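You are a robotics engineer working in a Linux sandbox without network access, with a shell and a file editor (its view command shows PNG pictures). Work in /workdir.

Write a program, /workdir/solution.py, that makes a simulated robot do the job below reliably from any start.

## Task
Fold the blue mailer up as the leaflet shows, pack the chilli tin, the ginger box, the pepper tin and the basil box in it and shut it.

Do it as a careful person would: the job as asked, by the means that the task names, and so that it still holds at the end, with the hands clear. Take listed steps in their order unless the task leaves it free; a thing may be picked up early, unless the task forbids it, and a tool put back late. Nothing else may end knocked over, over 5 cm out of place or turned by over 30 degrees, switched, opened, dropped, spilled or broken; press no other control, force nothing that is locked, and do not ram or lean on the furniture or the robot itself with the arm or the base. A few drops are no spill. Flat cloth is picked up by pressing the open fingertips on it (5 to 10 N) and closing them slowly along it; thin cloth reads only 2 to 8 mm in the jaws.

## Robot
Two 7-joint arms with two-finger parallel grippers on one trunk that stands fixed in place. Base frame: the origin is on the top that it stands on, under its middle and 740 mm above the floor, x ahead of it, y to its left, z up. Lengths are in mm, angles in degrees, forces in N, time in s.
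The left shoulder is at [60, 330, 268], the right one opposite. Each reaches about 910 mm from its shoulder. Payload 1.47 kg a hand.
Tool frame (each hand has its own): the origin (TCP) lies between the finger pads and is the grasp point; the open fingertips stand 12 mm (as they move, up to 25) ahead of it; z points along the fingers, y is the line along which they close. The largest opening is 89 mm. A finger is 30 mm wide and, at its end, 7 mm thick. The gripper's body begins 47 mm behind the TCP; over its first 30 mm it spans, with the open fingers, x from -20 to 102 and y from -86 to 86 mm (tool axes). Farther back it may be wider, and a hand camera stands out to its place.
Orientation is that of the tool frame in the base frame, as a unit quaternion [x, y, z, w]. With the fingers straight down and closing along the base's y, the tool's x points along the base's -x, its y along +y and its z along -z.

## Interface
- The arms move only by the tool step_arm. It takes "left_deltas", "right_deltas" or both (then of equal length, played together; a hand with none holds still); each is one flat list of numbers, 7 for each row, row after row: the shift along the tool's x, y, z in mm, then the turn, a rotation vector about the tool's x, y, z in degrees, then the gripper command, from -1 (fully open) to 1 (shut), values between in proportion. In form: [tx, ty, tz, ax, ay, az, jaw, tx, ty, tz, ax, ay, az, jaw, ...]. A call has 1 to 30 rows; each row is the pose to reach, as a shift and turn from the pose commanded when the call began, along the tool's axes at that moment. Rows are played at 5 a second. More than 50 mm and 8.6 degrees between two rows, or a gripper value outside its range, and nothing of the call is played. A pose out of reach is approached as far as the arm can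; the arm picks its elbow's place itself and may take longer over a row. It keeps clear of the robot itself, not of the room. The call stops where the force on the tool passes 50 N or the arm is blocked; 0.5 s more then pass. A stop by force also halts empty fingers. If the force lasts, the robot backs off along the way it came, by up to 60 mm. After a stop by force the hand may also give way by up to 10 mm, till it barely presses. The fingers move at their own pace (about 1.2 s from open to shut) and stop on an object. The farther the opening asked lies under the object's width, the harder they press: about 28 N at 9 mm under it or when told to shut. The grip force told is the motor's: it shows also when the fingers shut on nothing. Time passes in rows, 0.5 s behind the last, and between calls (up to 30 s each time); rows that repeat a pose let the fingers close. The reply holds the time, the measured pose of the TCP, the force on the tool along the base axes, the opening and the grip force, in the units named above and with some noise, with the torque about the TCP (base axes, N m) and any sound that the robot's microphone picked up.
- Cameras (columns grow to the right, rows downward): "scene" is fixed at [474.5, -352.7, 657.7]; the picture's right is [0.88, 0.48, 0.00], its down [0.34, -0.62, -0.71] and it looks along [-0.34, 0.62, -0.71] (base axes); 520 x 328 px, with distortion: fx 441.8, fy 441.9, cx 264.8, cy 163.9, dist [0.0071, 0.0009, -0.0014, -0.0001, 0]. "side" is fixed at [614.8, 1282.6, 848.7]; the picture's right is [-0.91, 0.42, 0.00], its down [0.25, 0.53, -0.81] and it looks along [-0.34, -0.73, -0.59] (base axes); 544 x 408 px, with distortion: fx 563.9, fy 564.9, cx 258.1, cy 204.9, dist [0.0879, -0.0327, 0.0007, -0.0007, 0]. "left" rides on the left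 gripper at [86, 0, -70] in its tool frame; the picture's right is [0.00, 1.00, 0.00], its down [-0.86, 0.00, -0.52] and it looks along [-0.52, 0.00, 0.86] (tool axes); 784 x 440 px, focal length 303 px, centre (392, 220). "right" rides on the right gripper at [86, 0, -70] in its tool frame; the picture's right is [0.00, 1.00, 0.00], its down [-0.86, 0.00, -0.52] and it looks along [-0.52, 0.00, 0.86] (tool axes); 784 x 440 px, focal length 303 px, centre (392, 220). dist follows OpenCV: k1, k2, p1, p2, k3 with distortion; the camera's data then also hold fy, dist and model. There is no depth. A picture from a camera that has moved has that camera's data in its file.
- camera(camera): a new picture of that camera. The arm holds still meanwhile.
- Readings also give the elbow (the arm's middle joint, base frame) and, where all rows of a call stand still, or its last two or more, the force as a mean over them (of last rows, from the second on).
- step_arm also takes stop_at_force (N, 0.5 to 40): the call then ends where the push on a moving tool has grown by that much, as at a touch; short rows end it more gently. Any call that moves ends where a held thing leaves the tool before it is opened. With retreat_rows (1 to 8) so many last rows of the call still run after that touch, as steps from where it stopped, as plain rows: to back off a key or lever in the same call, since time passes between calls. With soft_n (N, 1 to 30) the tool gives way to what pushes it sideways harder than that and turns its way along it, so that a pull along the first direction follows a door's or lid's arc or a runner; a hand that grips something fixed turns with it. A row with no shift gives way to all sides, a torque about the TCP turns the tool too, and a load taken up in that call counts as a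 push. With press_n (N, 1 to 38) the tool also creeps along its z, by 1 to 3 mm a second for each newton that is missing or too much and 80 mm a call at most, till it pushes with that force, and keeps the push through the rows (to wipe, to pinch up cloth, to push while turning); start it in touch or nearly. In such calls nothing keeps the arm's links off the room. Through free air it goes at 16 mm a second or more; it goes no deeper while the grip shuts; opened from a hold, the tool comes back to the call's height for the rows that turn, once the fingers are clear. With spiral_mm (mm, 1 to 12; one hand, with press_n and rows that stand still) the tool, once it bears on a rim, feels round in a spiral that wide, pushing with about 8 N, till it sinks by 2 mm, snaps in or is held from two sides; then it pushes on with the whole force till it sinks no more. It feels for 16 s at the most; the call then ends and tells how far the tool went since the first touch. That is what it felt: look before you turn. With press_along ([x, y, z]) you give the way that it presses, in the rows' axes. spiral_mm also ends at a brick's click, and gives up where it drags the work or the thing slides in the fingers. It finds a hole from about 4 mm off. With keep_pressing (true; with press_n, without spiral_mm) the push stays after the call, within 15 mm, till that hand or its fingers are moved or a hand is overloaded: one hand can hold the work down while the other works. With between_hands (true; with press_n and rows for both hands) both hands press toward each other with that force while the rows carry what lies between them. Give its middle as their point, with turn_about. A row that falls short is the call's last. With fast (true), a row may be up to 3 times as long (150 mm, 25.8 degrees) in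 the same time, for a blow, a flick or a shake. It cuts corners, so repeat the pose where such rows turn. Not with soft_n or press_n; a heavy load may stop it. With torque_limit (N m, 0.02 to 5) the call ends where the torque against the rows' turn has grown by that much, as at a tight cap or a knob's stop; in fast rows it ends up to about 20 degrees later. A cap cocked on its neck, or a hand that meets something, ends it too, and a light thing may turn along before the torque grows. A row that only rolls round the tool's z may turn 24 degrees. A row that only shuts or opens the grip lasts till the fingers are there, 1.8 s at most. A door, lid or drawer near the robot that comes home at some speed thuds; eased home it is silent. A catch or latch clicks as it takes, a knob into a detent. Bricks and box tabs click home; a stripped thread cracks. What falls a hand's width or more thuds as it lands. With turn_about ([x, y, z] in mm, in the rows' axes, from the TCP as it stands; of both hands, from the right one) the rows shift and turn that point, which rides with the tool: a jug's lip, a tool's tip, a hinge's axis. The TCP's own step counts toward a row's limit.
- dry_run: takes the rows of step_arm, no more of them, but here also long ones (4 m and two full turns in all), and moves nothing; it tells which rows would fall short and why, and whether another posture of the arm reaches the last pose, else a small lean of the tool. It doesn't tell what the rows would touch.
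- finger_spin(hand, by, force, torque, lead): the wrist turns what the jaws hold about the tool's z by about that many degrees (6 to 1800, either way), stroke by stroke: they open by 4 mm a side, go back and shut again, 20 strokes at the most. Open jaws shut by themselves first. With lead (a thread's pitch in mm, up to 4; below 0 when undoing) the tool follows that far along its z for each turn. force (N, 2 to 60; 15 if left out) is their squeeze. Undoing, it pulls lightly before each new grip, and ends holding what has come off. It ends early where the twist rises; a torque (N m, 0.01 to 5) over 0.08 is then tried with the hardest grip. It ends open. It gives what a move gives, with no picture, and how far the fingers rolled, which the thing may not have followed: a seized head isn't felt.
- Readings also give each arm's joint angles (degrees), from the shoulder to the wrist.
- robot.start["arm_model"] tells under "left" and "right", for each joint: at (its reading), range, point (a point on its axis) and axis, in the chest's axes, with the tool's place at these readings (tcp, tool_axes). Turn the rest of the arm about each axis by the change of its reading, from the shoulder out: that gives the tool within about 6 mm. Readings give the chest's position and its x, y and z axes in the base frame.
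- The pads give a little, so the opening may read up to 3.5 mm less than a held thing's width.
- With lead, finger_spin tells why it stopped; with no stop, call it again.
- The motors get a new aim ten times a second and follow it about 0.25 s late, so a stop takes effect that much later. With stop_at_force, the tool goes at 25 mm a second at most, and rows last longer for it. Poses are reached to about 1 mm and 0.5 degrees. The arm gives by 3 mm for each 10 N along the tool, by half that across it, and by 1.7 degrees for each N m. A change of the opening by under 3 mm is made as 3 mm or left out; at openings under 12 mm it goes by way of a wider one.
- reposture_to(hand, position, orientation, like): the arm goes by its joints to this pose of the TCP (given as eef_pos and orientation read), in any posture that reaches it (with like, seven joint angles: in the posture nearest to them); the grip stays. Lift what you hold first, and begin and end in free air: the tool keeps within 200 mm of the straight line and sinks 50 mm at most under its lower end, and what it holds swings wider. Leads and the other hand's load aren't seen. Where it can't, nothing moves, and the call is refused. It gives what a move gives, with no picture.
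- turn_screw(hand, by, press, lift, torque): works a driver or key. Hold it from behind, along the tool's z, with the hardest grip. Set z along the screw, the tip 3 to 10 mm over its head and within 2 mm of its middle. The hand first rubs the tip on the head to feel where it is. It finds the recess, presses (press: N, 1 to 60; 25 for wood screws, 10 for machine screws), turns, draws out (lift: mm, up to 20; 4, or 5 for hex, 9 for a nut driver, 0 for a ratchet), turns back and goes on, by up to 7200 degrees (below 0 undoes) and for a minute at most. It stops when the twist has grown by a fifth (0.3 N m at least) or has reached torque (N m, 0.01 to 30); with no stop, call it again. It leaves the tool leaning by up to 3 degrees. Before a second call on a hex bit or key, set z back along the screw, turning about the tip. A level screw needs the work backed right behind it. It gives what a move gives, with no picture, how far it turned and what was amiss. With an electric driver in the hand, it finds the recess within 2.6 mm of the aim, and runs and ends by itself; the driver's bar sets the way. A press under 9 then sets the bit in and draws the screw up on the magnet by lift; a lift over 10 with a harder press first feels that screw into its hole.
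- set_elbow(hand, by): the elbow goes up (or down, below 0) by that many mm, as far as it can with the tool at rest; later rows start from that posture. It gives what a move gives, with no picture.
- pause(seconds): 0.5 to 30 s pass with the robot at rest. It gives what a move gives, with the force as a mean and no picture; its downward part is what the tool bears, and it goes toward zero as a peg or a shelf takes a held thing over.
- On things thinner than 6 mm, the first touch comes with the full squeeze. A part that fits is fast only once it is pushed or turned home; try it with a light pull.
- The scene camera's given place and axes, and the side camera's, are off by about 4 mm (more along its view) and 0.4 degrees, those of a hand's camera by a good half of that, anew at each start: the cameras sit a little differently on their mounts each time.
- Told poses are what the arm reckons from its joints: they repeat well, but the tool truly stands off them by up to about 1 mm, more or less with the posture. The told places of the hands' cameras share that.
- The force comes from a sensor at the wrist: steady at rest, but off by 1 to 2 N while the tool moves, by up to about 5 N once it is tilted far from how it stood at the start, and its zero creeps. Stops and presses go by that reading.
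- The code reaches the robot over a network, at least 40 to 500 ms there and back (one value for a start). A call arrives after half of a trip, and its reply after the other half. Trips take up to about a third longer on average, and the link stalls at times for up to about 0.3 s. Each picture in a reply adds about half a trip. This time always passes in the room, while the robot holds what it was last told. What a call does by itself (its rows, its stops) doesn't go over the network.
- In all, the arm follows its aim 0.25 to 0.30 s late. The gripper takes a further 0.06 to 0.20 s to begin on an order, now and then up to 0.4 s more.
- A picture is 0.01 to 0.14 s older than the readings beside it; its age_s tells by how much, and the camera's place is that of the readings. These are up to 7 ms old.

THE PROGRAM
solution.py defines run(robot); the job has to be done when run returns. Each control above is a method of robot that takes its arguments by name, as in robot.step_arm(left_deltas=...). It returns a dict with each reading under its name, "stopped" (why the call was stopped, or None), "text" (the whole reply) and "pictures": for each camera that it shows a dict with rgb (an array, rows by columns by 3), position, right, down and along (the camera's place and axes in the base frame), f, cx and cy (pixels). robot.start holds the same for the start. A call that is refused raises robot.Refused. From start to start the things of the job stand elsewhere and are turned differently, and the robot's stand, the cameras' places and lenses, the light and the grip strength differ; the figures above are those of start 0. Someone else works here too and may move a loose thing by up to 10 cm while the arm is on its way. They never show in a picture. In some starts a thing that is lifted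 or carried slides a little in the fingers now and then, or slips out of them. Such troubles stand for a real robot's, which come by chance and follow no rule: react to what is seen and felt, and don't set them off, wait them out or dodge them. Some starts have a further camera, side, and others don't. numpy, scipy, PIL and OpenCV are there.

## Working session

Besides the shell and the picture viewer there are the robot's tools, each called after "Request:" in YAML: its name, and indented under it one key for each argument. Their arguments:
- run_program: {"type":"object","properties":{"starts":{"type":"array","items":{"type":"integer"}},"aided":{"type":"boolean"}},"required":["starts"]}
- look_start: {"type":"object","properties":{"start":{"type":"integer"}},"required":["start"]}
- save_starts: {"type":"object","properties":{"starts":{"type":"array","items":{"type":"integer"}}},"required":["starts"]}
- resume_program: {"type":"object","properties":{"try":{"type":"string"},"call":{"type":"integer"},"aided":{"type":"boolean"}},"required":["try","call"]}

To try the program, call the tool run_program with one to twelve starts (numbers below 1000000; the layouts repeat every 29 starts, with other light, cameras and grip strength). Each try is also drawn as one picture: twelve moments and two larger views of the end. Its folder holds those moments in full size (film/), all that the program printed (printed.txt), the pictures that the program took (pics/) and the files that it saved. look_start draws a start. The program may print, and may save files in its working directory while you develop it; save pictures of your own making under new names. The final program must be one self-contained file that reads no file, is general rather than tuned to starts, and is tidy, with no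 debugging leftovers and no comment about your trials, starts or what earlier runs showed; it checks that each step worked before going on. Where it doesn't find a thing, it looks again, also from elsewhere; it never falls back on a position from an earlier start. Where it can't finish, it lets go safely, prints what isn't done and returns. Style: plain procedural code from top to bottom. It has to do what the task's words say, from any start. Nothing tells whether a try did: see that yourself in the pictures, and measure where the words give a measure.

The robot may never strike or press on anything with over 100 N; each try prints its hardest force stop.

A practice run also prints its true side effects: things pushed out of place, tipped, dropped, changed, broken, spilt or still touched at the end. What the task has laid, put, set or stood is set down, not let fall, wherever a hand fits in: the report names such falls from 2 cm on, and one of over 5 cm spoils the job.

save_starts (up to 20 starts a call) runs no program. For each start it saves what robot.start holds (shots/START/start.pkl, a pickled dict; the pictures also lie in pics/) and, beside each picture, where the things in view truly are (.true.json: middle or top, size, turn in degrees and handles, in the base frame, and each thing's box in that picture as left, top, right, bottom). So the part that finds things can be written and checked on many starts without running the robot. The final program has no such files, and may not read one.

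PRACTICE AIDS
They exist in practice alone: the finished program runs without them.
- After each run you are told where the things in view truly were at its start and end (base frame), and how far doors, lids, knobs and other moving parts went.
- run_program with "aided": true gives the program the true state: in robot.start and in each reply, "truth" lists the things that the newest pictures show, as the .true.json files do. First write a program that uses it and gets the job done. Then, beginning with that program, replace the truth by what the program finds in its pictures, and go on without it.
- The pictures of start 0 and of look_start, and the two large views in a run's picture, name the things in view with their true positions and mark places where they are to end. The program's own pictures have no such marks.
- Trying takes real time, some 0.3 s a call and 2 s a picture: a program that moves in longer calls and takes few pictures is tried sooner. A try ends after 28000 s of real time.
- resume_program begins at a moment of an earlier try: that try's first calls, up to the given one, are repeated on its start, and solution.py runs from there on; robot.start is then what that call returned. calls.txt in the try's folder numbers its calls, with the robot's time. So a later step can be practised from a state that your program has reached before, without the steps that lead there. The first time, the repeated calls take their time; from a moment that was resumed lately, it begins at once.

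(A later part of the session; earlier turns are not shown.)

```bash
cd /workdir && cat dev/plan.py dev/ops.py
```

```text
# ---------------------------------------------------------------- where to work
# A task is (jobs, holds): each job is a list of strokes that would do it, and holds are the poses in which the other hand
# could hold the mailer meanwhile.

SPACING = np.array([20.0, 20.0, 10.0])
AMPLE, REGRIP = 12, 14
FLOOR_CORNERS = np.array([[u, v, 0.0] for u in (-100, 100) for v in (-60, 60)])


def poses_at(places, poses):
    tcp, axes, jaw = stacked(poses)
    return points_at(places, tcp), Rotation.from_rotvec(np.radians(places[:, 2:]) * UP).as_matrix()[:, None] @ axes, jaw


def task_ways(places, task, worker):
    """For each place: the room that the best way of doing a task leaves, and the numbers of its hold and its strokes."""
    (jobs, holds), count = task, len(places)
    samples = [stroke[k] for job in jobs for stroke in job for k in np.linspace(0, len(stroke) - 1, 6).round().astype(int)]
    balls, room, roll = arm_room(worker, *poses_at(places, samples))
    room = room.reshape(count, -1, 6).min(2) - 200 * (abs(np.diff(roll.reshape(count, -1, 6))).max(2) > 180)
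    rooms = [room[:, :, None], mapped('table', points_at(places, FLOOR_CORNERS)).min(1)[:, None, None] + 15]
    if holds:
        held, held_room, _ = arm_room(OTHER[worker], *poses_at(places, holds))
        apart, hopeful = np.zeros(room.shape + (len(holds),)), np.minimum(room.max(1), held_room.max(1)) > -20
        apart[hopeful] = gap(balls[hopeful, :, None], held[hopeful, None]).reshape(-1, room.shape[1], 6, len(holds)).min(2)
        rooms += [apart, held_room[:, None]]
    cost = sum(np.exp(-np.clip(part, -300, 300) / 8) for part in rooms)
    costs = np.split(cost, np.cumsum([len(job) for job in jobs])[:-1], 1)
    change = [0.2 * (distance(aimed(OTHER[worker]), pose) > 16) for pose in holds] or 0
    hold = (np.mean([part.min(1) for part in costs], 0) + change).argmin(1)
    costs = [part[np.arange(count), :, hold] for part in costs]
    return -8 * np.log(np.max([part.min(1) for part in costs], 0)), hold, np.array([part.argmin(1) for part in costs]).T


def best_way(place, task, workers):
    """The best way of doing a task at a place: its room, its worker, its hold and the numbers of its strokes."""
    ways = {worker: [part[0] for part in task_ways(place[None], task, worker)] for worker in workers}
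    worker = max(workers, key=lambda hand: ways[hand][0] + 30 * bool(S['hold'][OTHER[hand]] and ways[hand][0] > AMPLE))
    return ways[worker][0], worker, task[1][ways[worker][1]] if task[1] else None, ways[worker][2]


def shortfall(places, task, workers):
    """For each place, what the lack of room for a task counts, in steps of the mailer's way."""
    room = np.max([task_ways(places, task, worker)[0] for worker in workers], 0)
    return np.interp(room, [-300, -12, 0, AMPLE, AMPLE + 10], [3000, 250, 70, 8, 0])


def crowding(places):
    """For each place: what the mailer's nearness to other things counts, and how many of its points meet one or tip it off the table."""
    frames = world_frames((0, 0, 0), S['angles'])
    outline = carried(frames, EDGE_PANEL, EDGE_POINT)[EDGE_CUT][::4]
    points = points_at(places, outline)
    feet = np.min([np.hypot(points[..., 0] - foot[0], points[..., 1] - foot[1]) for foot in (POLE_BALLS[0], *S['shoulder'].values())], 0) - 70
    clear = np.minimum(mapped('clear', points), np.where(outline[:, 2] > 8, feet, 999))
    depth = mapped('table', points_at(places, np.array([outline.mean(0), [0, 0, 0]]))).min(1)
    toll = np.maximum(25 - clear.min(1), 0) / 10 + np.maximum(-feet.min(1), 0) / 30
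    return toll, np.sum(clear < 0, 1) + np.maximum(25 - depth, 0)


def carries():
    """The grips on the front wall and, for each turn of the mailer, its steps: their cells, their cost and the grips that can do them."""
    moves = [(step, np.linalg.norm(np.multiply(step, [1, 1, 1.2])), -1) for step in np.argwhere(np.ones((3, 3, 3))) - 1 if step.any()]
    return front_grips(), [moves] * 36, None


def pushes():
    """Like carries, for a finger on the flat blank's edge; with the places, in the mailer's frame, that each push leads through."""
    contacts = [((u, -124), 90) for u in (-120, -80, -40, 40, 80, 120)] + [((0, -116), 90)] + [((u, 300.5), 270) for u in (-50, 0, 50)]
    for s in SIDES:
        contacts += [((s * u, v), 90 + 90 * s) for u, v in ((156.5, -88), (234, -35), (234, 35), (156.5, 88), (145.5, 197), (87, 266))]
        contacts += [((s * 212, end * 56.6), 180 + 90 * end) for end in SIDES]
    middle, grips, paths, moves = np.array([0, 72, 0]), [], [], [[] for _ in range(36)]
    for k, ((u, v), way) in enumerate(contacts):
        inward = turn(UP, way)[:, 0]
        rate = np.cross([u, v, 0] - middle, inward)[2] / 145
        path, spot = [], middle
        for yaw in np.degrees(10 * rate / 145 / np.hypot(1, rate)) * np.arange(8):
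            path.append(spot - turn(UP, yaw) @ middle + yaw * UP)
            spot = spot + turn(UP, yaw) @ inward * 10 / np.hypot(1, rate)
        grips += [touching([u, v, 1], inward, way + flip) for flip in (0, 180)]
        paths += [np.array(path)] * 2
        for n in range(36):
            step = np.round(turn(UP, S['place'][2] + n * SPACING[2]) @ path[-1] / SPACING).astype(int)
            moves[n].append((step, 6, 3 << 2 * k | 3 << 2 * (k + len(contacts))))
    return grips, moves, paths


def cheapest_ways(cells, tolls, able, moves, held):
    """For each cell that can be reached from (0, 0, 0), cheapest first: the cost, the cell before it and the grips (bits) for the last leg."""
    number = {cell: k for k, cell in enumerate(map(tuple, cells.tolist()))}
    cells, moves = list(number), [[(*step.tolist(), cost, grips) for step, cost, grips in row] for row in moves]
    heap, found = [(0, number[0, 0, 0], None, held)], {}
    while heap:
        cost, k, before, grips = heapq.heappop(heap)
        if k not in found:
            found[k], (x, y, yaw) = (cost, before, grips), cells[k]
            for dx, dy, dyaw, length, fitting in moves[yaw]:
                n = number.get((x + dx, y + dy, (yaw + dyaw) % 36))
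                usable = n is not None and n not in found and fitting & able[k] & able[n]
                if usable:
                    heapq.heappush(heap, (cost + length * (1 + tolls[n]) + REGRIP * (not usable & grips), n, k, usable & grips or usable))
    return found


def first_leg(tasks, workers, grips, moves, paths):
    """The hand, the grip and the places of the first leg of the mailer's way to a better place for some tasks; None if there is none."""
    cells = np.argwhere(np.ones((61, 91, 36))) - [30, 45, 0]
    places = S['place'] + cells * SPACING
    cells = cells[(abs(places[:, 0] - 380) < 320) & (abs(places[:, 1]) < 520) & (mapped('table', places * [1, 1, 0]) > 10) | ~cells.any(1)]
    tolls, clashes = np.hstack([crowding(S['place'] + part * SPACING) for part in np.array_split(cells, 40)])
    free = clashes <= clashes[~cells.any(1)]
    cells, tolls = cells[free], (tolls + 3 * clashes)[free]
    places, holders = S['place'] + cells * SPACING, [(hand, grip) for hand in HANDS for grip in grips]
    rooms = np.vstack([np.hstack([arm_room(hand, *poses_at(places[k:k + 64], grips))[1] for hand in HANDS]) for k in range(0, len(places), 64)])
    held = sum(1 << k for k, (hand, grip) in enumerate(holders) if holding(hand, 'front', grip))
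    able = [sum(1 << int(k) for k in np.flatnonzero(row > 10 * cell.any())) for row, cell in zip(rooms, cells)]
    found = cheapest_ways(cells, tolls, able, moves, held)
    order, best = list(found), (np.inf, None)
    for first in range(0, len(order), 16):
        ks = np.array(order[first:first + 16])
        totals = [found[k][0] + 3 * (k != order[0]) for k in ks] + 4 * tolls[ks]
        for n, task in enumerate(tasks):
            ks, totals = ks[totals < best[0]], totals[totals < best[0]]
            if len(ks):
                totals += np.minimum(shortfall(places[ks], task, HANDS if n else workers), 2 * REGRIP if n else np.inf)
        best = min([best, *zip(totals, ks)])
    way = [best[1]]
    while way[0] != order[0]:
        way.insert(0, found[way[0]][1])
    print('   way', len(cells), len(order), round(best[0]), round(found[best[1]][0]), len(way), places[way[-1]], round(time.process_time()))  # DEV
    if len(way) == 1:
        return None
    end = 1
    while not paths and end + 1 < len(way) and found[way[end]][2] & found[way[end + 1]][2]:
        end += 1
    _, worker, hold, choice = best_way(places[way[-1]], tasks[0], workers)
    next_grips = {worker: tasks[0][0][0][choice[0]][0], OTHER[worker]: hold or grips[0]}
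    k = max((k for k in range(len(holders)) if found[way[end]][2] >> k & 1),
            key=lambda k: min(rooms[way[:end + 1], k].min(), 60) + 60 * (distance(holders[k][1], next_grips[holders[k][0]]) < 1))
    return *holders[k], to_world(S['place'], paths[k % len(grips)]) + S['place'][2] * UP if paths else places[way[:end + 1]]


# ---------------------------------------------------------------- travelling

def mailer_balls(places=None):
    points = points_at(S['place'][None] if places is None else places, mailer_points(S['angles'])).reshape(-1, 3)
    return np.float32(np.c_[points, np.full(len(points), 8.0)])


def arm_balls(hand, poses):
    return arm_room(hand, *stacked(poses))[0].reshape(-1, 4)


def path_room(hand, poses, things=None):
    """The room that a hand's arm has on its way through poses, beside the other arm and some more things."""
    balls, room, _ = arm_room(hand, *stacked(poses))
    if S['hold'][hand] == 'spice':
        balls[:, :2, 3] += 20
        room = np.minimum(room, np.maximum(mapped('table', balls[:, 0]) / 2 - 30, -20))
    other = arm_balls(OTHER[hand], [S['aim'][OTHER[hand]]])
    return min(gap(balls, other).min(), room.min() + 20, 99 if things is None else gap(balls[:, :-4], things).min())


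def route(hand, start, end):
    """The lowest way round the shoulder from over one pose to over another: its spare room and its stops."""
    wanted = min(20, path_room(hand, [start]) - 3, max(-20, path_room(hand, [end]) - 3))
    mailer, best = mailer_balls(), None
    for _, height, aside, out in sorted((height + 4 * abs(aside) + abs(out) + 100 * bool(aside or out), height, aside, out)
                                        for height in (80, 125, 170, 230, 295, 345) for aside in (0, 20, -20, 45, -45)
                                        for out in (0, 90, -90, -250)):
        above, over = (at_height(pose, max(height, pose[0][2])) for pose in (start, end))
        away = [np.maximum(polar(hand, pose) + [out, aside, 0, 0, 0, 0], [220] + [-999] * 5) for pose in (above, over) if out or aside]
        stops = [above] + [from_polar(hand, q, end[2]) for q in away] + [over]
        room = path_room(hand, [p for first, last in zip(stops, stops[1:]) for p in arc(hand, first, last, 40)], mailer) - wanted
        if best is None or room > best[0] + 3:
            best = room, stops
        if best[0] >= -3:
            break
    return best


def swing(hand, pose):
    """Go to a raised pose by the joints, which brings the elbow straight up again. Tells whether it went."""
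    try:
        S['reply'] = S['robot'].reposture_to(hand=hand, position=pose[0].tolist(), like=posture(hand, *pose[:2])[2].tolist(),
                                             orientation=Rotation.from_matrix(pose[1]).as_quat().tolist())
    except S['robot'].Refused as refusal:
        print('   refused', hand, refusal, polar(hand, pose), S['reply'][hand + '_joint angles'])  # DEV
        return False
    S['aim'][hand] = (measured(hand) if S['reply']['stopped'] else pose)[:2] + S['aim'][hand][2:]
    require(not (S['reply']['stopped'] and S['hold'][hand]), S['reply']['stopped'])
    return not S['reply']['stopped']


def hurry(hand, poses):
    stopped = move(hand, poses) if S['hold'][hand] else move(hand, poses, 140, 25, fast=True)
    require(not stopped, stopped)


def go(hand, pose):
    """Take a hand over everything to a pose of the base frame."""
    resync(hand)
    start = S['aim'][hand]
    if distance(start, pose) < 22:
        hurry(hand, [pose])
        return
    room, stops = route(hand, start, pose)
    if room < -3 or len(stops) > 2: print('   route', hand, round(room), *[p[0] for p in stops])  # DEV
    require(room > -40, 'the %s arm has no clear way' % hand)
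    up = between(start, stops[0], 90, 8) + stops[:1] if stops[0][0][2] > start[0][2] + 1 else []
    change = abs(polar(hand, pose) - polar(hand, start))
    if abs(S['reply'][hand + '_joint angles'][2]) + change[1] / 2 + change[5] / 4 > 30:
        hurry(hand, up[:-1])
        up = []
        while len(stops) > 1 and swing(hand, stops[1]):
            stops = stops[1:]
    across = [p for first, last in zip(stops, stops[1:]) for p in arc(hand, first, last, 80)]
    hurry(hand, up + across + across[-1:] + between(stops[-1], pose, 60, 8))
    require(distance(measured(hand), pose) < 12, 'the %s arm fell short' % hand)


def watch(hand, avoid):
    """Take a free hand to a spot nearby that is clear of some balls and from which its camera sees the mailer."""
    middle, start, shoulder = to_world(S['place'], [0, 30, 0]), S['aim'][hand], S['shoulder'][hand]
    poses = [from_polar(hand, [radius, bearing, z - shoulder[2], 0, 0,
                               np.clip(wrap(heading(shoulder + turn(UP, bearing) @ [radius, 0, 0] - middle) - bearing), -150, 150)], start[2])
             for radius in (230, 300, 380, 470) for bearing in range(-84, 85, 12) for z in (220, 345)]
    balls, room, roll = arm_room(hand, *stacked(poses))
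    things = np.vstack([avoid, mailer_balls(), arm_balls(OTHER[hand], [S['aim'][OTHER[hand]]])])
    room, spots = np.minimum(room + 30, [gap(arm, things) for arm in balls]), stacked(poses)[0]
    cost = (20 * np.maximum(55 - room, 0) + 0.6 * np.linalg.norm(spots - start[0], axis=1)
            + np.maximum(np.linalg.norm(spots - middle, axis=1), 330) + 0.5 * abs(roll - S['reply'][hand + '_joint angles'][6]))
    nearest = [poses[k] for k in np.argsort(cost)[:10]]
    go(hand, next((pose for pose in nearest if route(hand, start, pose)[0] >= -3), nearest[0]))


def make_way(hand, avoid):
    if not S['hold'][hand] and gap(arm_balls(hand, [S['aim'][hand]]), avoid) < 30:
        watch(hand, avoid)


def travel(hand, pose):
    """Go to a pose of the base frame; the other hand makes way unless it holds something."""
    start = S['aim'][hand]
    if route(hand, start, pose)[0] < -3 or path_room(hand, [pose]) < 10:
        height = max(170, start[0][2], pose[0][2])
        make_way(OTHER[hand], arm_balls(hand, arc(hand, at_height(start, height), at_height(pose, height), 60) + [pose]))
    go(hand, pose)


def rise(hand, height):
    resync(hand)
    if S['aim'][hand][0][2] < height - 1:
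        hurry(hand, between(S['aim'][hand], at_height(S['aim'][hand], height), 90, 8))


def set_jaw(hand, jaw):
    """Open or shut empty fingers and wait for them."""
    for _ in range(3):
        if abs(measured(hand)[2] - jaw) > 3:
            move(hand, [shifted(S['aim'][hand], 0, jaw)])
    S['aim'][hand] = shifted(S['aim'][hand], 0, jaw)


def dwell(seconds):
    """Let a crease set."""
    S['reply'] = S['robot'].pause(seconds=seconds)


# ---------------------------------------------------------------- looking at the mailer

def support(views, place, angles, panels=PANELS):
    expected, matched = agreement(views, place, angles, panels)
    return 2 * matched - expected


def measure(views, place, expected):
    """Fit the mailer near a place. The panels in expected are tried at other angles too. Returns place, angles and whether they are sure."""
    angles = dict(S['angles'], **expected)
    slack = {name: 12 if name in expected else 3 for name in PANELS if name in expected or abs(angles[name]) > 5 or name in ('lid', 'flap')}
    place, angles, spread = fit(views, place, angles, slack)
    for name in expected:
        family = [other for other in PANELS if name in (other, PANELS[other][0], PANELS.get(PANELS[other][0], [None])[0])]
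        trials = [angles] + [dict(angles, **{name: angle}) for angle in range(0, 120, 4)]
        best = max(trials, key=lambda trial: support(views, place, trial, family) + 8 * (trial is angles))
        if best is not angles:
            place, angles, spread = fit(views, place, best, slack)
    shown, matched = agreement(views, place, angles)
    sure = spread < 1.5 and matched > max(60, 0.55 * shown)
    DBG['q'] = ['s%.1f %d/%d' % (spread, matched, shown)] + ['%d/%d' % agreement(views, place, angles, [name])[::-1] for name in expected if len(expected) < 5]  # DEV
    return place, angles, sure


def see(expected={}):
    """Measure the mailer's place and folds, from other viewpoints too if need be. expected holds the angles that have just changed."""
    for attempt in range(4):
        views = pictures(S['mounts'])
        place, angles, sure = measure(views, S['place'], expected)
        place, angles, sure = audit(views, expected, place, angles, sure)  # DEV
        if not sure:
            place, angles, sure = measure(views, search(views, S['place'], (130, 130, 45)), expected)
        if sure:
            S['place'], S['angles'] = place, angles
            return views
        free = [hand for hand in HANDS if not S['hold'][hand]]
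        for hand in free[attempt % 2:][:1] or free:
            watch(hand, np.r_[S['aim'][hand][0], 20][None])
    raise Failed('the mailer cannot be made out')


# ---------------------------------------------------------------- hands at the mailer

def aimed(hand):
    """The commanded pose of a hand in the mailer's frame."""
    tcp, axes, jaw = S['aim'][hand]
    return to_mailer(S['place'], tcp), turn(UP, -S['place'][2]) @ axes, jaw


def reach(hand, pose):
    """Bring a hand down to a pose of the mailer's frame; if the mailer lies loose, make sure that it is still there."""
    target = placed(S['place'], pose)
    travel(hand, target)
    if not S['hold'][OTHER[hand]]:
        see()
        require(distance(placed(S['place'], pose), target) < 20, 'the mailer has moved')
        travel(hand, placed(S['place'], pose))
    if not S['hold'][hand]:
        set_jaw(hand, pose[2])
    resync(hand)


def follow(hand, poses, mm=8, degrees=4, **options):
    """Move through poses of the mailer's frame. Only a touch that was asked for may stop that."""
    stopped = move(hand, [placed(S['place'], pose) for pose in poses], mm, degrees, **options)
    require(not stopped or 'as was asked' in stopped, stopped)
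    return stopped


def let_go(*hands):
    for hand in hands:
        hold, S['hold'][hand], grip = S['hold'][hand], None, aimed(hand)
        if hold == 'press':
            follow(hand, [shifted(grip, 22 * UP)], 12)
        elif hold == 'front':
            follow(hand, [spread(grip, jaw) for jaw in (16, 30, 45, 60, 72, 72)], 15)
            set_jaw(hand, 72)
            rise(hand, 125)
            S['angles']['front'] = S['front at rest']
        elif hold == 'flap':
            set_jaw(hand, 42)
            follow(hand, [shifted(grip, -65 * grip[1][:, 2], 42)], 45)


def press_down(hand, pose, newtons, **options):
    """Pin the card to the table with the fingertips."""
    reach(hand, shifted(pose, 25 * UP))
    follow(hand, [shifted(pose, 3 * UP)])
    follow(hand, [aimed(hand)] * 5, press_n=newtons, press_along=(-pose[1][2]).tolist(), **options)
    S['hold'][hand] = 'press'
    require(force(hand)[2] > newtons / 2 and distance(measured(hand), placed(S['place'], pose)) < 12, 'the card is not pinned down')


def holding(hand, hold, grip):
    return S['hold'][hand] == hold and distance(aimed(hand), grip) < 16


def squeeze(hand, hold):
    """Wait till the fingers have shut on one layer of card."""
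    for _ in range(5):
        if measured(hand)[2] > 4.5:
            move(hand, [S['aim'][hand]] * 3)
    S['hold'][hand] = hold
    require(1.2 < measured(hand)[2] < 7, 'the fingers have no hold on the ' + hold)


def pinch_front(hand, grip):
    """Take the front wall, unless the hand has it there already; the outer finger sets it upright."""
    if not holding(hand, 'front', grip):
        let_go(*HANDS)
        wide = 28 + 62.5 * cos(S['angles']['front'] - 6)
        reach(hand, shifted(spread(grip, wide), 66 * UP))
        S['front at rest'] = S['angles']['front']
        require(not follow(hand, [spread(grip, wide)], 15, stop_at_force=8), 'the fingers met the top of the front wall')
        follow(hand, [spread(grip, jaw) for jaw in steps(wide, 0, 9)], 15)
        squeeze(hand, 'front')
        follow(hand, [shifted(grip, -1.5 * UP)])
        S['angles']['front'] = 88
        see()


def pinch_flap(hand, grip):
    """Take the upright flap where it stands, unless the hand has it there already."""
    if not holding(hand, 'flap', grip):
        let_go(hand)
        over = shifted(grip, [0, on_panel(S['angles'], 'flap', 0, 280)[1] - grip[0][1], 0], 50)
        reach(hand, shifted(over, 62 * UP))
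        require(not follow(hand, [over], 20, stop_at_force=6), 'the fingers met the top of the flap')
        follow(hand, [grip] * 3)
        squeeze(hand, 'flap')
        see()


def touch_table(hand, pose):
    """Set the shut fingertips lightly on the table."""
    reach(hand, shifted(pose, 20 * UP))
    follow(hand, [shifted(pose, z * UP) for z in np.r_[14, 8, 4, steps(2, -7, 1.5)]], stop_at_force=3)


def lift_edge(hand, edge, way, newtons, last):
    """Get a flat panel off the table: push on its cut edge, carry it up by friction and let the crease set a little."""
    touch_table(hand, shifted(edge, 6 * way))
    start = shifted(aimed(hand), -3 * way)
    follow(hand, [start] * 6 + [shifted(start, 62.5 * (way * (cos(a) - 1) + UP * sin(a))) for a in steps(0, last, last / 18)],
           press_n=newtons, press_along=(-edge[1].T @ way).tolist())
    dwell(1.5)
    follow(hand, [shifted(aimed(hand), (62.5 * (1 - cos(last)) + 0.7 * newtons + 8) * way)], 12)
    resync(hand)
    follow(hand, [at_height(shifted(edge, 8 * way), aimed(hand)[0][2]), shifted(edge, 8 * way)], 12)


def fold_over(hand, stroke, seconds):
    """Lead a panel round its crease, let that set and go back the same way."""
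    reach(hand, stroke[0])
    follow(hand, stroke, 12, 8)
    dwell(seconds)
    follow(hand, stroke[:0:-2] + stroke[:1], 30, 8)


# ---------------------------------------------------------------- moving the mailer

def push(hand, grip, places):
    """Slide the flat blank through some places by a finger at its edge."""
    out = grip[1][:, 0] * np.sign(grip[1][:, 0] @ to_mailer(places[1], to_world(places[0], grip[0])) - grip[1][:, 0] @ grip[0])
    make_way(OTHER[hand], arm_balls(hand, [placed(place, grip) for place in places]))
    touch_table(hand, shifted(grip, 6 * out))
    grip = at_height(grip, measured(hand)[0][2] + 0.2)
    stopped = move(hand, [placed(place, grip) for place in places], 8, 4)
    S['place'] = places[-1]
    follow(hand, [shifted(aimed(hand), 6 * out), shifted(aimed(hand), 6 * out + 20 * UP)])
    rise(hand, 170)
    require(not stopped, stopped)
    see()


def carry(hand, grip, places):
    """Slide the mailer through some places by its front wall."""
    pinch_front(hand, grip)
    grip = at_height(aimed(hand), grip[0][2])
    poses = [placed(place, grip) for place in places[1:]]
    make_way(OTHER[hand], np.vstack([arm_balls(hand, poses), mailer_balls(places)[::5]]))
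    stopped = move(hand, poses + [poses[-1], shifted(poses[-1], -1.5 * UP)], 25, 6)
    S['place'] = places[-1]
    require(not stopped, stopped)
    see()


def prepare(*tasks, workers=HANDS):
    """Bring the mailer to where the first task, and if possible the others, can be done. Returns its worker, hold and strokes' numbers."""
    flat = S['angles']['front'] < 30
    for _ in range(14):
        room, worker, hold, choice = best_way(S['place'], tasks[0], workers)
        leg = room < AMPLE and first_leg(tasks, workers, *(pushes() if flat else carries()))
        if not leg:
            break
        (push if flat else carry)(*leg)
    print('   plan', round(room), worker, hold and (hold[0], round(heading(hold[1][:, 0]))), choice)  # DEV
    require(room > -12 and not leg, 'the arms have no room at the mailer')
    return worker, hold, choice
```

```bash
cd /workdir && cat dev/steps.py dev/dbg.py dev/chk.py dev/dry.py
```

```text
# ---------------------------------------------------------------- the steps of the job
# Each takes the number of its attempt, and raises Failed unless it has seen or felt that it worked.

def lookouts(hand, attempt):
    """Poses high over the table from which a hand's camera looks all round, the nearest first."""
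    way, bearing = np.sign(polar(hand, S['aim'][hand])[5] + 0.01), (30 - 25 * (attempt % 2)) * (-1 if hand == 'left' else 1)
    return [from_polar(hand, [270, bearing, 335 - S['shoulder'][hand][2], 0, 0, way * roll], 0.0) for roll in (135, 45, -45, -135)]


def look_round(attempt):
    """Pictures all round from both hands, and from the fixed cameras."""
    views = []
    for hand in HANDS:
        set_jaw(hand, 0.0)
        rise(hand, 335)
    for hand in sorted(HANDS, key=lambda hand: -path_room(hand, arc(hand, S['aim'][hand], lookouts(hand, attempt)[0], 60))):
        if not swing(hand, lookouts(hand, attempt)[0]):
            hurry(hand, arc(hand, S['aim'][hand], lookouts(hand, attempt)[0], 60))
    for hand in HANDS:
        for k, pose in enumerate(lookouts(hand, attempt)):
            if k and not swing(hand, pose):
                hurry(hand, arc(hand, S['aim'][hand], pose, 60))
            dwell(0.5)
            views += pictures([hand])
    return views + pictures(['scene', 'side'])


def survey(attempt):
    """Find the blank, the table and the spices, and how the cameras sit on their mounts."""
    views = pictures(S['mounts']) + look_round(attempt)
    S['place'] = fit(views, search(views, (300, 0, 0), (400, 600, 180)), S['angles'], {})[0]
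    shown, matched = agreement(views, S['place'], S['angles'])
    require(matched > max(200, shown / 3), 'the blank is not in sight')
    set_casts(views)
    S['place'] = fit(views, S['place'], S['angles'], {}, (8, 6, 4, 3, 3), list(S['mounts']))[0]
    map_room([view for view in views if view['name'] in HANDS])
    spots = table_spots(np.zeros(3), 1000)
    for name in SPICES:
        place, clarity = find_spice(views, name, spots[mapped('clear', spots) < 5, :2], 26)
        if clarity > CLEARLY:
            S['spices'][name] = place
    keep_survey(views)  # DEV


def raise_front(attempt):
    task = front_lift()
    hand, hold, (k,) = prepare(task)
    stroke = task[0][0][k]
    let_go(*HANDS)
    press_down(OTHER[hand], hold, 28, keep_pressing=True)
    if S['angles']['front'] < 12:
        lift_edge(hand, stroke[0], np.array([0, -1, 0]), (16, 14, 18)[attempt % 3], 38)
        see({'front': 16})
        require(S['angles']['front'] > 7, 'the front wall has stayed flat')
    reach(hand, shifted(stroke[0], [0, -8, 0]))
    follow(hand, stroke[1:], 12, 8)
    dwell(2)
    follow(hand, [shifted(stroke[8], [0, -10, 30])], 25)
    let_go(*HANDS)
    see({'front': 61})
    require(S['angles']['front'] > 45, 'the front wall has not stayed up')


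def crease_back(attempt):
    """Break in the back wall's crease by tilting the floor up against it."""
    hand, hold, (k,) = prepare(back_crease(front_grips()), back_fold())
    pinch_front(hand, front_grips()[k])
    stroke = back_crease([aimed(hand)])[0][0][0]
    press_down(OTHER[hand], hold, 20)
    follow(hand, stroke, 15)
    dwell(2)
    follow(hand, stroke[:-7:-1], 20)
    let_go(OTHER[hand])
    S['angles']['back'] = 31
    watch(OTHER[hand], arm_balls(hand, [placed(S['place'], pose) for pose in stroke]))
    follow(hand, stroke[-7::-1], 20)
    S['front at rest'] -= 10
    see({'back': 31})
    require(S['angles']['back'] > 20, 'the back wall has stayed flat')


def raise_back(attempt):
    hand, hold, (k,) = prepare(back_fold())
    stroke = back_fold(147 + 3 * min(attempt, 2))[0][0][k]
    let_go(*HANDS)
    press_down(OTHER[hand], hold, 22)
    reach(hand, shifted(stroke[0], [0, 25, 0]))
    follow(hand, stroke, 25)
    dwell(4)
    follow(hand, stroke[::-2][:8], 49)
    see({'back': 76})
    let_go(*HANDS)
    require(S['angles']['back'] > 65, 'the back wall has not stayed up')


def fold_ears(attempt, s, strip):
    task = side_fold(s, strip)
    hand, hold, choice = prepare(task)
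    pinch_front(OTHER[hand], hold)
    for k, end, name in zip(choice, (1, -1), (SIDES[s] + ' back ear', SIDES[s] + ' front ear')):
        if S['angles'][name] < 72:
            fold_over(hand, ear_strokes(s, end, 156 + 3 * min(attempt, 2))[k], 3)
            rise(hand, 125)
            see({name: 84})
            require(S['angles'][name] >= 72, 'the %s has not stayed in' % name)


def raise_strip(attempt, s, task):
    """Break in the three creases of a side wall."""
    hand, hold, _ = prepare(task)
    pinch_front(OTHER[hand], hold)
    stroke = strip_strokes(s)[best_way(S['place'], ([strip_strokes(s)], [hold]), [hand])[3][0]]
    outer, top, inner = (SIDES[s] + part for part in (' outer', ' top', ' inner'))
    if on_panel(S['angles'], inner, s * 234, 0)[2] < 14:
        lift_edge(hand, stroke[0], np.array([s, 0, 0]), (10, 12, 9)[attempt % 3], 46)
    reach(hand, shifted(stroke[0], [s * 8, 0, 0]))
    follow(hand, stroke[1:], 15, 8)
    dwell(2)
    follow(hand, [shifted(stroke[-4], 25 * UP), shifted(stroke[-8], [s * 25, 0, 10])], 35)
    rise(hand, 170)
    see({outer: 42, top: 30, inner: 11})
    require(on_panel(S['angles'], inner, s * 234, 0)[2] > 92, 'the %s wall has not stayed up' % SIDES[s])


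def roll_in(hand, s):
    """Roll a side wall in over the ears, squeeze it flat and press its tabs home."""
    (stroke,) = roll_strokes(s)
    reach(hand, stroke[0])
    follow(hand, stroke[:4], 20)
    follow(hand, stroke[4:] + [shifted(stroke[-1], -22 * UP)], 6)
    for inner in (80, 88, 95):
        follow(hand, [fingers([s * (105 + inner) / 2, -14, 8], 270, 96 - inner)] * 4, 3)
    thickness = measured(hand)[2]
    follow(hand, [shifted(aimed(hand), 0, jaw) for jaw in (14, 14, 14, 30, 30)])
    follow(hand, [fingers([s * 100, -14, 82], 270, 30)], 25)
    require(7 < thickness < 12.5, 'the %s wall has not rolled in' % SIDES[s])
    set_jaw(hand, 0.0)
    follow(hand, [fingers([s * 100, -10, z], 270) for z in (74, 58)], 3, stop_at_force=18)
    height = measured(hand)[0][2] - tip_length(0)
    print('   rim', thickness, height)  # DEV
    rise(hand, 170)
    S['angles'].update({SIDES[s] + part: 90 for part in (' outer', ' top', ' inner', ' back ear', ' front ear')}, front=89, back=89)
    S['front at rest'] = 89
    require(62 < height < 69, 'the %s wall is not home' % SIDES[s])


def roll_first_wall(attempt, s):
    """While the other hand keeps the front and back walls upright by their far ears, roll one side wall in."""
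    task = first_wall(s)
    hand, hold, (k, _) = prepare(task)
    pinch_front(hand, task[0][0][k][0])
    stroke = min(brace_strokes(-s), key=lambda stroke: distance(stroke[-1], hold))
    reach(OTHER[hand], stroke[0])
    see()
    follow(OTHER[hand], stroke, 3, 3)
    for newtons in (10, 22):
        follow(OTHER[hand], [aimed(OTHER[hand])] * 6, press_n=newtons, press_along=(-hold[1][2]).tolist())
    S['hold'][OTHER[hand]] = 'press'
    see({'back': 90})
    require(S['angles']['back'] > 84, 'the back wall has not come upright')
    let_go(hand)
    see({'front': 88})
    require(S['angles']['front'] > 80, 'the front wall has not stayed upright')
    roll_in(hand, s)
    let_go(*HANDS)
    see({'front': 89, 'back': 89})
    require(min(S['angles']['front'], S['angles']['back']) > 81, 'the %s wall does not hold' % SIDES[s])


def roll_second_wall(attempt, s):
    hand, hold, _ = prepare(second_wall(s))
    pinch_front(OTHER[hand], hold)
    roll_in(hand, s)
    see({SIDES[s] + ' outer': 90})
    require(S['angles'][SIDES[s] + ' outer'] > 82, 'the %s wall does not hold' % SIDES[s])


def table_spots(middle, radius):
    spots = middle * [1, 1, 0] + np.mgrid[-radius:radius:7, -radius:radius:7, 0:1].reshape(3, -1).T
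    return spots[mapped('table', spots) > -10]


def spice_grips(name):
    """The two ways of gripping a spice where it was last seen."""
    place = S['spices'][name]
    bottom = 4 * (mapped('clear', place[:3] * [1, 1, 0]) < 0)
    return [shifted(placed(place[:3] + half * UP, spice_grip(SPICES[name][0])), bottom * UP) for half in (0, 180)]


def pick_room(hand, grip):
    return min(arm_room(hand, *shifted(grip, 60 * UP, OPEN))[1], 20)


def pick(hand, name, roll):
    """Take a spice, by the grip that needs the least turn of the wrist to come to a given roll."""
    length = SPICES[name][0]
    for _ in range(3):
        grip = max(spice_grips(name), key=lambda grip: pick_room(hand, grip) - abs(polar(hand, grip)[5] - roll) / 20)
        if distance(S['aim'][hand], shifted(grip, 45 * UP)) < 15:
            break
        travel(hand, shifted(grip, 45 * UP, OPEN))
        set_jaw(hand, OPEN)
        place, clarity = find_spice(pictures([hand]), name, table_spots(grip[0], 130)[:, :2], S['spices'].pop(name)[3])
        audit_spice(name, place, clarity)  # DEV
        require(clarity > CLEARLY, 'the %s is not where it was' % name)
        S['spices'][name] = place
    resync(hand)
    move(hand, [shifted(grip, 22 * UP, OPEN)] * 2)
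    require(not move(hand, [shifted(grip, 0, OPEN)], 6, stop_at_force=6), 'the fingers met the ' + name)
    move(hand, [shifted(grip, 0, length - 14)] * 3)
    S['hold'][hand] = 'spice'
    del S['spices'][name]
    hurry(hand, between(S['aim'][hand], shifted(grip, 30 * UP, length - 14), 10, 8))
    require(abs(measured(hand)[2] - length) < 5, 'the %s is not in the fingers' % name)


def pack(attempt, name):
    length = SPICES[name][0]
    if name not in S['spices']:
        place, clarity = find_spice(look_round(attempt), name, table_spots(np.zeros(3), 1000)[:, :2], 24)
        require(clarity > CLEARLY, 'the %s is not in sight' % name)
        S['spices'][name] = place
    rooms = {hand: max(pick_room(hand, grip) for grip in spice_grips(name)) for hand in HANDS}
    print('   pick rooms', rooms)  # DEV
    hand = prepare(packing(), wing_fold(1), wing_fold(-1), closing(), workers=[hand for hand in HANDS if rooms[hand] > max(rooms.values()) - 5])[0]
    let_go(*HANDS)
    grip = shifted(slot(*SLOTS[name], length), 0, length - 14)
    pick(hand, name, polar(hand, placed(S['place'], grip))[5])
    reach(hand, shifted(grip, 75 * UP))
    require(abs(measured(hand)[2] - length) < 5, 'the %s has left the fingers' % name)
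    follow(hand, [shifted(grip, 30 * UP)], 20)
    follow(hand, [shifted(grip, -UP)], 5, stop_at_force=5)
    require(aimed(hand)[0][2] < grip[0][2] + 10, 'the %s does not go down to the floor' % name)
    S['hold'][hand] = None
    follow(hand, [shifted(aimed(hand), 0, length + 4)] * 2)
    follow(hand, [shifted(aimed(hand), 16 * UP)])
    S['packed'].append(name)
    if SLOTS[name][0] > 0:
        stroke = nudge(SLOTS[name][1])
        follow(hand, [shifted(stroke[-1], 16 * UP)])
        set_jaw(hand, 0.0)
        follow(hand, [shifted(stroke[0], 16 * UP)] * 2 + stroke, 25)
    rise(hand, 150)
    place, clarity = find_spice(pictures([hand]), name, table_spots(to_world(S['place'], np.zeros(3)), 100)[:, :2], 25)
    audit_spice(name, place, clarity)  # DEV


def fold_wing(attempt, s):
    name = SIDES[s] + ' wing'
    hand, hold, (k,) = prepare(wing_fold(s), *[wing_fold(-s)] * int(S['angles'][SIDES[-s] + ' wing'] < 45), closing())
    let_go(hand)
    pinch_flap(OTHER[hand], hold)
    fold_over(hand, wing_strokes(s, 152 + 3 * min(attempt, 2))[k], 3)
    see({name: 81})
    require(S['angles'][name] > 72, 'the %s has not stayed in' % name)


def hold_rim():
    """Pin the mailer down by a side wall for the work on its lid. Returns the other hand and the numbers of its strokes."""
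    if 'press' not in S['hold'].values():
        hand, hold, choice = prepare(closing())
        let_go(*HANDS)
        press_down(OTHER[hand], hold, 20)
        for _ in range(2):
            move(OTHER[hand], [shifted(S['aim'][OTHER[hand]], force(OTHER[hand]) * [0.45, 0.45, 0])] * 2)
        see()
        S['closing'] = hand, choice
    return S['closing']


def tip_flap(attempt):
    hand, (k, _, _) = hold_rim()
    pinch_flap(hand, closing()[0][0][k][0])
    grip = aimed(hand)
    follow(hand, [tipped(grip, angle) for angle in steps(0, 50, 6)], 20, 6.5)
    dwell(1.5)
    follow(hand, [tipped(grip, angle) for angle in steps(50, 26, 7)], 20, 8)
    let_go(hand)
    see({'flap': 24})
    require(S['angles']['flap'] > 14, 'the flap has stayed straight')


def fold_flap(attempt):
    hand, (_, k, _) = hold_rim()
    stroke = flap_strokes(S['angles'], 126 + 4 * min(attempt, 2))[k]
    reach(hand, shifted(stroke[0], 20 * UP))
    follow(hand, stroke)
    dwell(1.5)
    follow(hand, stroke[:4:-1] + [shifted(stroke[4], 30 * UP)], 12)
    see({'lid': 0, 'flap': 69})
    require(S['angles']['flap'] > 55, 'the flap has not stayed down')


def shut_lid(attempt):
    hand, (_, _, k) = hold_rim()
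    stroke = shut_strokes(S['angles'])[k]
    camera = heading(stroke[0][1][:, 0])
    if S['angles']['lid'] < 72:
        reach(hand, shifted(stroke[0], 20 * UP))
        follow(hand, stroke)
        rise(hand, 150)
        S['angles'].update({'flap': 95, 'left wing': 89, 'right wing': 89})
        see({'lid': 84})
        require(S['angles']['lid'] >= 72, 'the flap has not gone in')
    reach(hand, fingers([0, -42, 110], camera))
    follow(hand, [fingers([0, -42, 58], camera)], 5, stop_at_force=9)
    dwell(3)
    rise(hand, 150)
    let_go(*HANDS)
    for hand in HANDS:
        watch(hand, mailer_balls())
    S['angles']['flap'] = 90
    see({'lid': 90})
    require(S['angles']['back'] + S['angles']['lid'] > 176, 'the lid has not stayed shut')


def recover():
    """After a mishap: let go, lift the hands clear and see how the mailer stands."""
    for hand in HANDS:
        if S['hold'][hand] == 'spice':
            S['hold'][hand] = None
        if 'place' in S:
            let_go(hand)
        rise(hand, 170)


def do(step, *details):
    """Do a step, in a few attempts if need be."""
    for attempt in range(3):
        try:
            note(step.__name__, attempt, details)  # DEV
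            if attempt and step is not survey:
                see({name: angle for name, angle in S['angles'].items() if name != 'floor'})
            return step(attempt, *details)
        except (Failed, S['robot'].Refused) as trouble:
            print('%s: %s' % (step.__name__.replace('_', ' '), trouble))
            recover()
    raise Failed(step.__name__.replace('_', ' '))


def main():
    do(survey)
    do(raise_front)
    do(crease_back)
    do(raise_back)
    s = S.setdefault('first side', max(SIDES, key=lambda s: best_way(S['place'], side_fold(s, True), HANDS)[0]))
    do(fold_ears, s, True)
    do(raise_strip, s, ([strip_strokes(s)], side_fold(s, True)[1]))
    do(fold_ears, -s, False)
    do(roll_first_wall, s)
    do(raise_strip, -s, second_wall(-s))
    do(roll_second_wall, -s)
    for name in SPICES:
        do(pack, name)
    for s in SIDES:
        do(fold_wing, s)
    do(tip_flap)
    do(fold_flap)
    do(shut_lid)


# ---------------------------------------------------------------- dev only
import contextlib, traceback, pickle, time, base64, zlib, copy, sys
np.set_printoptions(precision=1, suppress=True, linewidth=220, legacy='1.25')
TN = {'front wall': 'front', 'back wall': 'back', 'lid': 'lid', 'tuck flap': 'flap'}
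for _d in ('left', 'right'):
    TN.update({_d + ' front ear': _d + ' front ear', _d + ' back ear': _d + ' back ear', _d + ' lid wing': _d + ' wing',
               _d + ' outer wall': _d + ' outer', _d + ' wall top': _d + ' top', _d + ' inner wall': _d + ' inner'})
DBG = {'T': {}, 'v': 1, 'n': 0, 'pics': [], 'sees': [], 'notes': [], 'help': HELP, 'spices': []}
def short(n): return ''.join(w[0] for w in n.split()) if ' ' in n else n
def small(): return copy.deepcopy({k: v for k, v in S.items() if k not in ('robot', 'reply', 'clear', 'table', 'wood', 'heights')})
class Spy:
    def __init__(self, robot): self.r = robot; self.start = robot.start; self.Refused = robot.Refused
    def __getattr__(self, name):
        def call(**kw):
            DBG['n'] += 1
            r = getattr(self.r, name)(**kw)
            if name == 'camera':
                t = r.get('truth') or []
                if isinstance(t, dict): t = t.get('things', [])
                for a in t: DBG['T'][a['name']] = a
                DBG['pics'].append((kw['camera'], {k: v for k, v in r['pictures'][kw['camera']].items() if k != 'rgb'}, {k: v for k, v in S['reply'].items() if k[:4] in ('left', 'righ')}, DBG['n']))
                return r
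            DBG['T'] = {}
            snd = [l for l in r.get('text', '').splitlines() if any(w in l for w in ('sound', 'heard', 'click', 'thud'))]
            loud = snd or (r['stopped'] and 'as was asked' not in r['stopped'] and 'held thing' not in r['stopped'])
            f = sys._getframe(1); who = []
            while f and f.f_code.co_name not in ('do', 'run'): who.insert(0, f.f_code.co_name); f = f.f_back
            for h in HANDS:
                if h + '_deltas' in kw or kw.get('hand') == h:
                    R = Rotation.from_quat(r[h + '_orientation']).as_matrix(); pl = S.get('place', (0, 0, 0)); Y = turn(UP, pl[2])
                    line = ' '.join(map(str, (f"  #{DBG['n']} t={r['time_s']:.0f} {h[0]} {'>'.join(w for w in who[1:] if w not in ('move','follow','hurry'))} tip", to_mailer(pl, r[h + '_eef_pos'] + R[:, 2] * tip_length(r[h + '_opening'])), 'F', np.array(r[h + '_contact_force']) @ Y,
                          'oF', np.array(r[OTHER[h] + '_contact_force']) @ Y, 'op', r[h + '_opening'], (r['stopped'] or '').split(';')[0].replace('the force on the tool changed by as much as was asked', 'force'), snd or '')))
                    print(line, np.int32(r[h + '_joint angles']), file=DBG['f'])
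                    if loud: print(line)
            return r
        return call
def audit(views, expected, place, angles, sure):
    T = DBG['T']; m = T.get('blue mailer'); A = {TN[n[12:]]: t['now'] for n, t in T.items() if 'now' in t}
    DBG['sees'].append(dict(pics=list(range(len(DBG['pics']) - len(views), len(DBG['pics']))), S=small(), expected=expected, truth=T, n=DBG['n'], step=DBG['step'], got=(place, angles, sure)))
    err = np.r_[place[:2] - m['centre'][:2], wrap(place[2] - m['yaw'])] if m else np.zeros(3)
    bad = abs(err).max() > 4.5 or any(abs(angles[n] - A.get(n, angles[n])) > 7 for n in expected if 'top' not in n and 'inner' not in n)
    print(f"## {DBG['n']} see{len(DBG['sees'])-1} t={S['reply']['time_s']:.0f}", place, err if m else '', *DBG.get('q', ()), '' if sure else 'UNSURE', 'BAD' if bad else '', m and m['tilt'] > 1 and f"tilt {m['tilt']}" or '',
          ' '.join(f'{short(n)}={angles[n]:.0f}' + (f'/{A[n]:.0f}' if n in A else '') for n in PANELS if n in expected or abs(A.get(n, angles[n]) - angles[n]) >= (15 if 'top' in n or 'inner' in n else 5)))
    if DBG['help'] and m and (bad or not sure):
        return place - err, dict(dict(S['angles'], **expected), **A), True
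    return place, angles, sure
def audit_spice(name, place, clarity):
    t = DBG['T'].get(name); DBG['spices'].append((len(DBG['pics']) - 1, name, place, t))
    print(f"## {DBG['n']} pic{len(DBG['pics'])-1}", name, place, round(clarity, 2), t and (np.r_[place[:2] - t['centre'][:2], wrap(2 * (place[2] - t['yaw'])) / 2], t['centre'][2], t['tilt']) or '', 'in box', to_mailer(S['place'], place[:3] * [1, 1, 0])[:2], round(wrap(2 * (place[2] - S['place'][2])) / 2))
def note(step, attempt, details):
    DBG['step'] = step; DBG['notes'].append((DBG['n'], step, attempt, small(), DBG['k']))
    print(f"== {DBG['n']} t={S['reply']['time_s']:.0f} cpu={time.process_time():.0f}", step, attempt or '', *[d for d in details if not isinstance(d, tuple)])
def keep_survey(views):
    DBG['map'] = {k: np.int16(S[k]) for k in ('heights', 'table')}; DBG['wood'] = S['wood']
    audit(views[-10:], {}, S['place'], S['angles'], True); print('  ', {n[:3]: p[:2].astype(int).tolist() for n, p in S['spices'].items()})
def restore(state):
    S.update(state); S['clear'] = CELL * (distance_transform_edt(S['heights'][..., None] <= np.arange(0, 600, CELL)) - 1)
plain_do = do
def do(step, *details):
    DBG['k'] = DBG.get('k', -1) + 1
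    if DBG['k'] >= STOP: raise Failed('stop here')
    if DBG['k'] >= DBG.get('skip', 0): plain_do(step, *details)
def run(robot):
    with open('log.txt', 'w') as f, open('moves.txt', 'w') as DBG['f'], contextlib.redirect_stdout(f):
        try:
            spy = Spy(robot)
            if STATE:
                DBG['n'], DBG['skip'], state = pickle.loads(zlib.decompress(base64.b64decode(STATE)))
                restore(state); S.update(robot=spy); S['reply'] = spy.pause(seconds=0.5); DBG['map'] = {k: S[k] for k in ('heights', 'table')}
            else: begin(spy)
            main()
        except Failed as e: print('FAILED', e)
        except Exception: traceback.print_exc(file=f)
        print('end', DBG['n'], S['reply']['time_s'], round(time.process_time()))
    pickle.dump({k: v for k, v in DBG.items() if k != 'f'}, open('dbg.pkl', 'wb'))
import sys; sys.path.insert(0,'.'); sys.path.insert(0,'dev')
import tr,types,time,os
import build; build.write(f'/tmp/sol{os.getpid()%50}.py'); exec(compile(open(f'/tmp/sol{os.getpid()%50}.py').read(),f'/tmp/sol{os.getpid()%50}.py','exec'))
def boxd(P,lo,hi):
    d=np.maximum(np.array(lo)-P,P-np.array(hi)); return np.linalg.norm(np.maximum(d,0),axis=1)+np.minimum(d.max(1),0)
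def segd(P,a,b,r,hx):
    a,b=np.array(a,float),np.array(b,float); Q=P[:,1:]; t=np.clip((Q-a)@(b-a)/((b-a)@(b-a)),0,1); d=np.c_[np.linalg.norm(Q-a-t[:,None]*(b-a),axis=1)-r,abs(P[:,0])-hx]
    return np.linalg.norm(np.maximum(d,0),axis=1)+np.minimum(d.max(1),0)
def handd(pose,P):
    P=(P-pose[0])@pose[1]; w=pose[2]/2; t=tip_length(pose[2]); Q=P.copy(); Q[:,1]=abs(Q[:,1])
    ey,ez=np.interp(2*w,[0,50,89],[45,67,81]),np.interp(2*w,[0,50,89],[-41,-51,-67])
    return {'tip':boxd(Q,[-15,w,t-9],[15,w+6.5,t]),'finger':boxd(Q,[-15.5,w,t-46],[15.5,w+13,t-9]),
      'link':np.minimum(np.minimum(segd(Q,(w+9,t-47),(w+20,t-59),6,14),segd(Q,(w+20,t-59),(ey,ez),6,8)),segd(Q,(w+9,t-47),(14,-50),6,14)),
      'body':boxd(Q,[-22,-47,-150],[27,47,-52])-5,'bbox':boxd(Q,[-57,-17,-121],[-30,17,-80]),'cam':boxd(Q,[76,-21,-98],[111,21,-63]),
      'wrist':np.where(P[:,2]<-130,np.hypot(P[:,0],P[:,1])-48,999)}
def panel_pts(angles,names=None):
    F=panel_frames(angles); out={}
    for n,(_,_,_,o) in PANELS.items():
        o=np.array(o,float); pts=[a+(b-a)*k for a,b in zip(o,np.roll(o,-1,0)) for k in np.linspace(0,1,int(np.linalg.norm(b-a)/3)+2)]
        c=o.astype(np.float32)
        pts+=[(u,v) for u in np.arange(o[:,0].min(),o[:,0].max(),6) for v in np.arange(o[:,1].min(),o[:,1].max(),6) if cv2.pointPolygonTest(c,(float(u),float(v)),False)>0]
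        out[n]=np.c_[np.array(pts),np.full(len(pts),1.5)]@F[n][0].T+F[n][1]
    return out
def check(pose,angles,lim=5,tag=''):
    o=[]
    for n,P in panel_pts(angles).items():
        for k,d in handd(pose,P).items():
            if d.min()-1.5<lim: o.append(f'{n}/{k}:{d.min()-1.5:.0f}')
    print(tag,pose[0]+pose[1][:,2]*tip_length(pose[2]),' '.join(o))
def why(place,op,workers=HANDS):
    room,w,hold,sts=best_plan(place,*op,workers); out=[f'{room:.0f} {w[0]} hold {hold[0][:2]} {heading(hold[1][:,0]):.0f}']
    def lim(h,ps):
        ps=[placed(place,p) for p in ps]; b,_=arm_room(h,ps)
        e,wr,j,reach=posture(h,np.array([p[0] for p in ps]),np.array([p[1] for p in ps]))
        d={'reach':reach.min()-15,'j6':2*(j[:,5].min()+15),'j4':3*(178-j[:,3].max()),'j7':175-abs(j[:,6]).max(),'j2':3*(j[:,1].min()+38),'j5':135-abs(j[:,4]).max(),'col':gap(b[:,:-3],S['columns'][h]).min(),'obs':gap(b,S['obstacles']).min()}
        return b,str({k:round(float(v)) for k,v in d.items() if v<25})
    H,t=lim(OTHER[w],[hold]); out[0]+=t
    for st in sts:
        B,t=lim(w,st); a,b=B[:,:,None],H[:,None]; D=np.linalg.norm(a[...,:3]-b[...,:3],axis=-1)-a[...,3]-b[...,3]
        out.append(f'st {st[0][0][:2]} {heading(st[0][1][:,0]):.0f} {t} gap {D.min():.0f} {[int(i) for i in np.unravel_index(D.argmin(),D.shape)]}')
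    return '\n      '.join(out)

def draw(view,place,angles,reach=3,scale=1):
    im=np.uint8(np.clip(view['rgb'][...,::-1]*1.25,0,255)).copy(); im=cv2.resize(im,None,fx=scale,fy=scale)
    ks,_,px,n=edges_in(view,world_frames(place,angles)); o=edge_offsets(view,px,n,reach)
    for p,d in zip(px,o): cv2.circle(im,tuple(np.int32(((p+.5)*scale-.5)*16)),16,(0,255,0) if abs(d)<1.2 else (0,255,255) if abs(d)<99 else (0,0,255),-1,16,4)
    return im
def montage(ims,c,size=None,f='/tmp/m.png'):
    size=size or ims[0].shape[1::-1]; ims=[cv2.resize(i,size,interpolation=cv2.INTER_AREA) for i in ims]
    while len(ims)%c: ims.append(ims[0]*0)
    cv2.imwrite(f,np.vstack([np.hstack(ims[i:i+c]) for i in range(0,len(ims),c)]))
def boot(s):
    begin(types.SimpleNamespace(start=tr.start(s))); return [prepared(n,p) for n,p in S['reply']['pictures'].items()]
import pickle,glob,os
def surveyed(s):
    V0=boot(s); V=[]
    RR=pickle.load(open(f'runs/034_start{s}/shots.pkl','rb')); setpose('right',RR[4]['pictures']['right'])
    for r in RR:
        for n,p in r['pictures'].items(): setpose(n,p)
        V+=[prepared(n,p) for n,p in r['pictures'].items()]
    for h in HANDS: S['aim'][h]=measured(h)
    return V0,V
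SURV=[11,20,27,28,15,24,0,21,147,26]
def setpose(n,p):
    if n not in HANDS: return
    y=unit(p['right']); z=unit(.856*np.array(p['along'])-.517*np.array(p['down'])); R=np.c_[np.cross(y,z),y,z]
    S['reply']=dict(S['reply'],**{n+'_eef_pos':p['position']-R@[86,0,-70],n+'_orientation':Rotation.from_matrix(R).as_quat(),n+'_opening':0.0})
def load(s):
    S.clear(); S.update(spices={},packed=[]); S.update(pickle.load(open(f'maps/{s}.pkl','rb')))
"""The whole job on a kinematic stand-in, with a saved map."""
exec(open('dev/chk.py').read())
from mock import Mock
def fake_survey(attempt):
    for h in HANDS: rise(h,335); swing(h,lookouts(h,0)[-1])
fake_survey.__name__='survey'; survey=fake_survey
def see(expected={},**k): S['angles']=dict(S['angles'],**expected); DBG['see']=DBG.get('see',0)+1
def pictures(names): return []
def require(c,t):
    if not c and any(w in str(t) for w in ('room','way','reach')): raise Failed(t)
def find_spice(v,name,spots,top): t=T[name]; return np.array([*t['centre'][:2],t['yaw'],26]),1
def audit_spice(*a): pass
for s in sys.argv[1:]:
    if '_' in s:
        D=pickle.load(open(f'runs/{s}/dbg.pkl','rb')); s=int(s.split('start')[1])%29; st=dict(D['map'],place=D['notes'][1][3]['place'])
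    else: s=int(s); st={k:v for k,v in pickle.load(open(f'maps/{s}.pkl','rb')).items() if k in('place','table','heights')}
    print('########',s); T=tr.truth(s); DBG['f']=open('/tmp/moves.txt','w'); DBG['see']=DBG['n']=0; DBG['k']=-1
    begin(Spy(Mock(s))); restore(st); S['spices']={n:find_spice(0,n,0,0)[0] for n in SPICES}
    try: main()
    except Failed as e: print('FAILED',e)
    print('end',DBG['n'],DBG['see'],round(S['reply']['time_s']))
```

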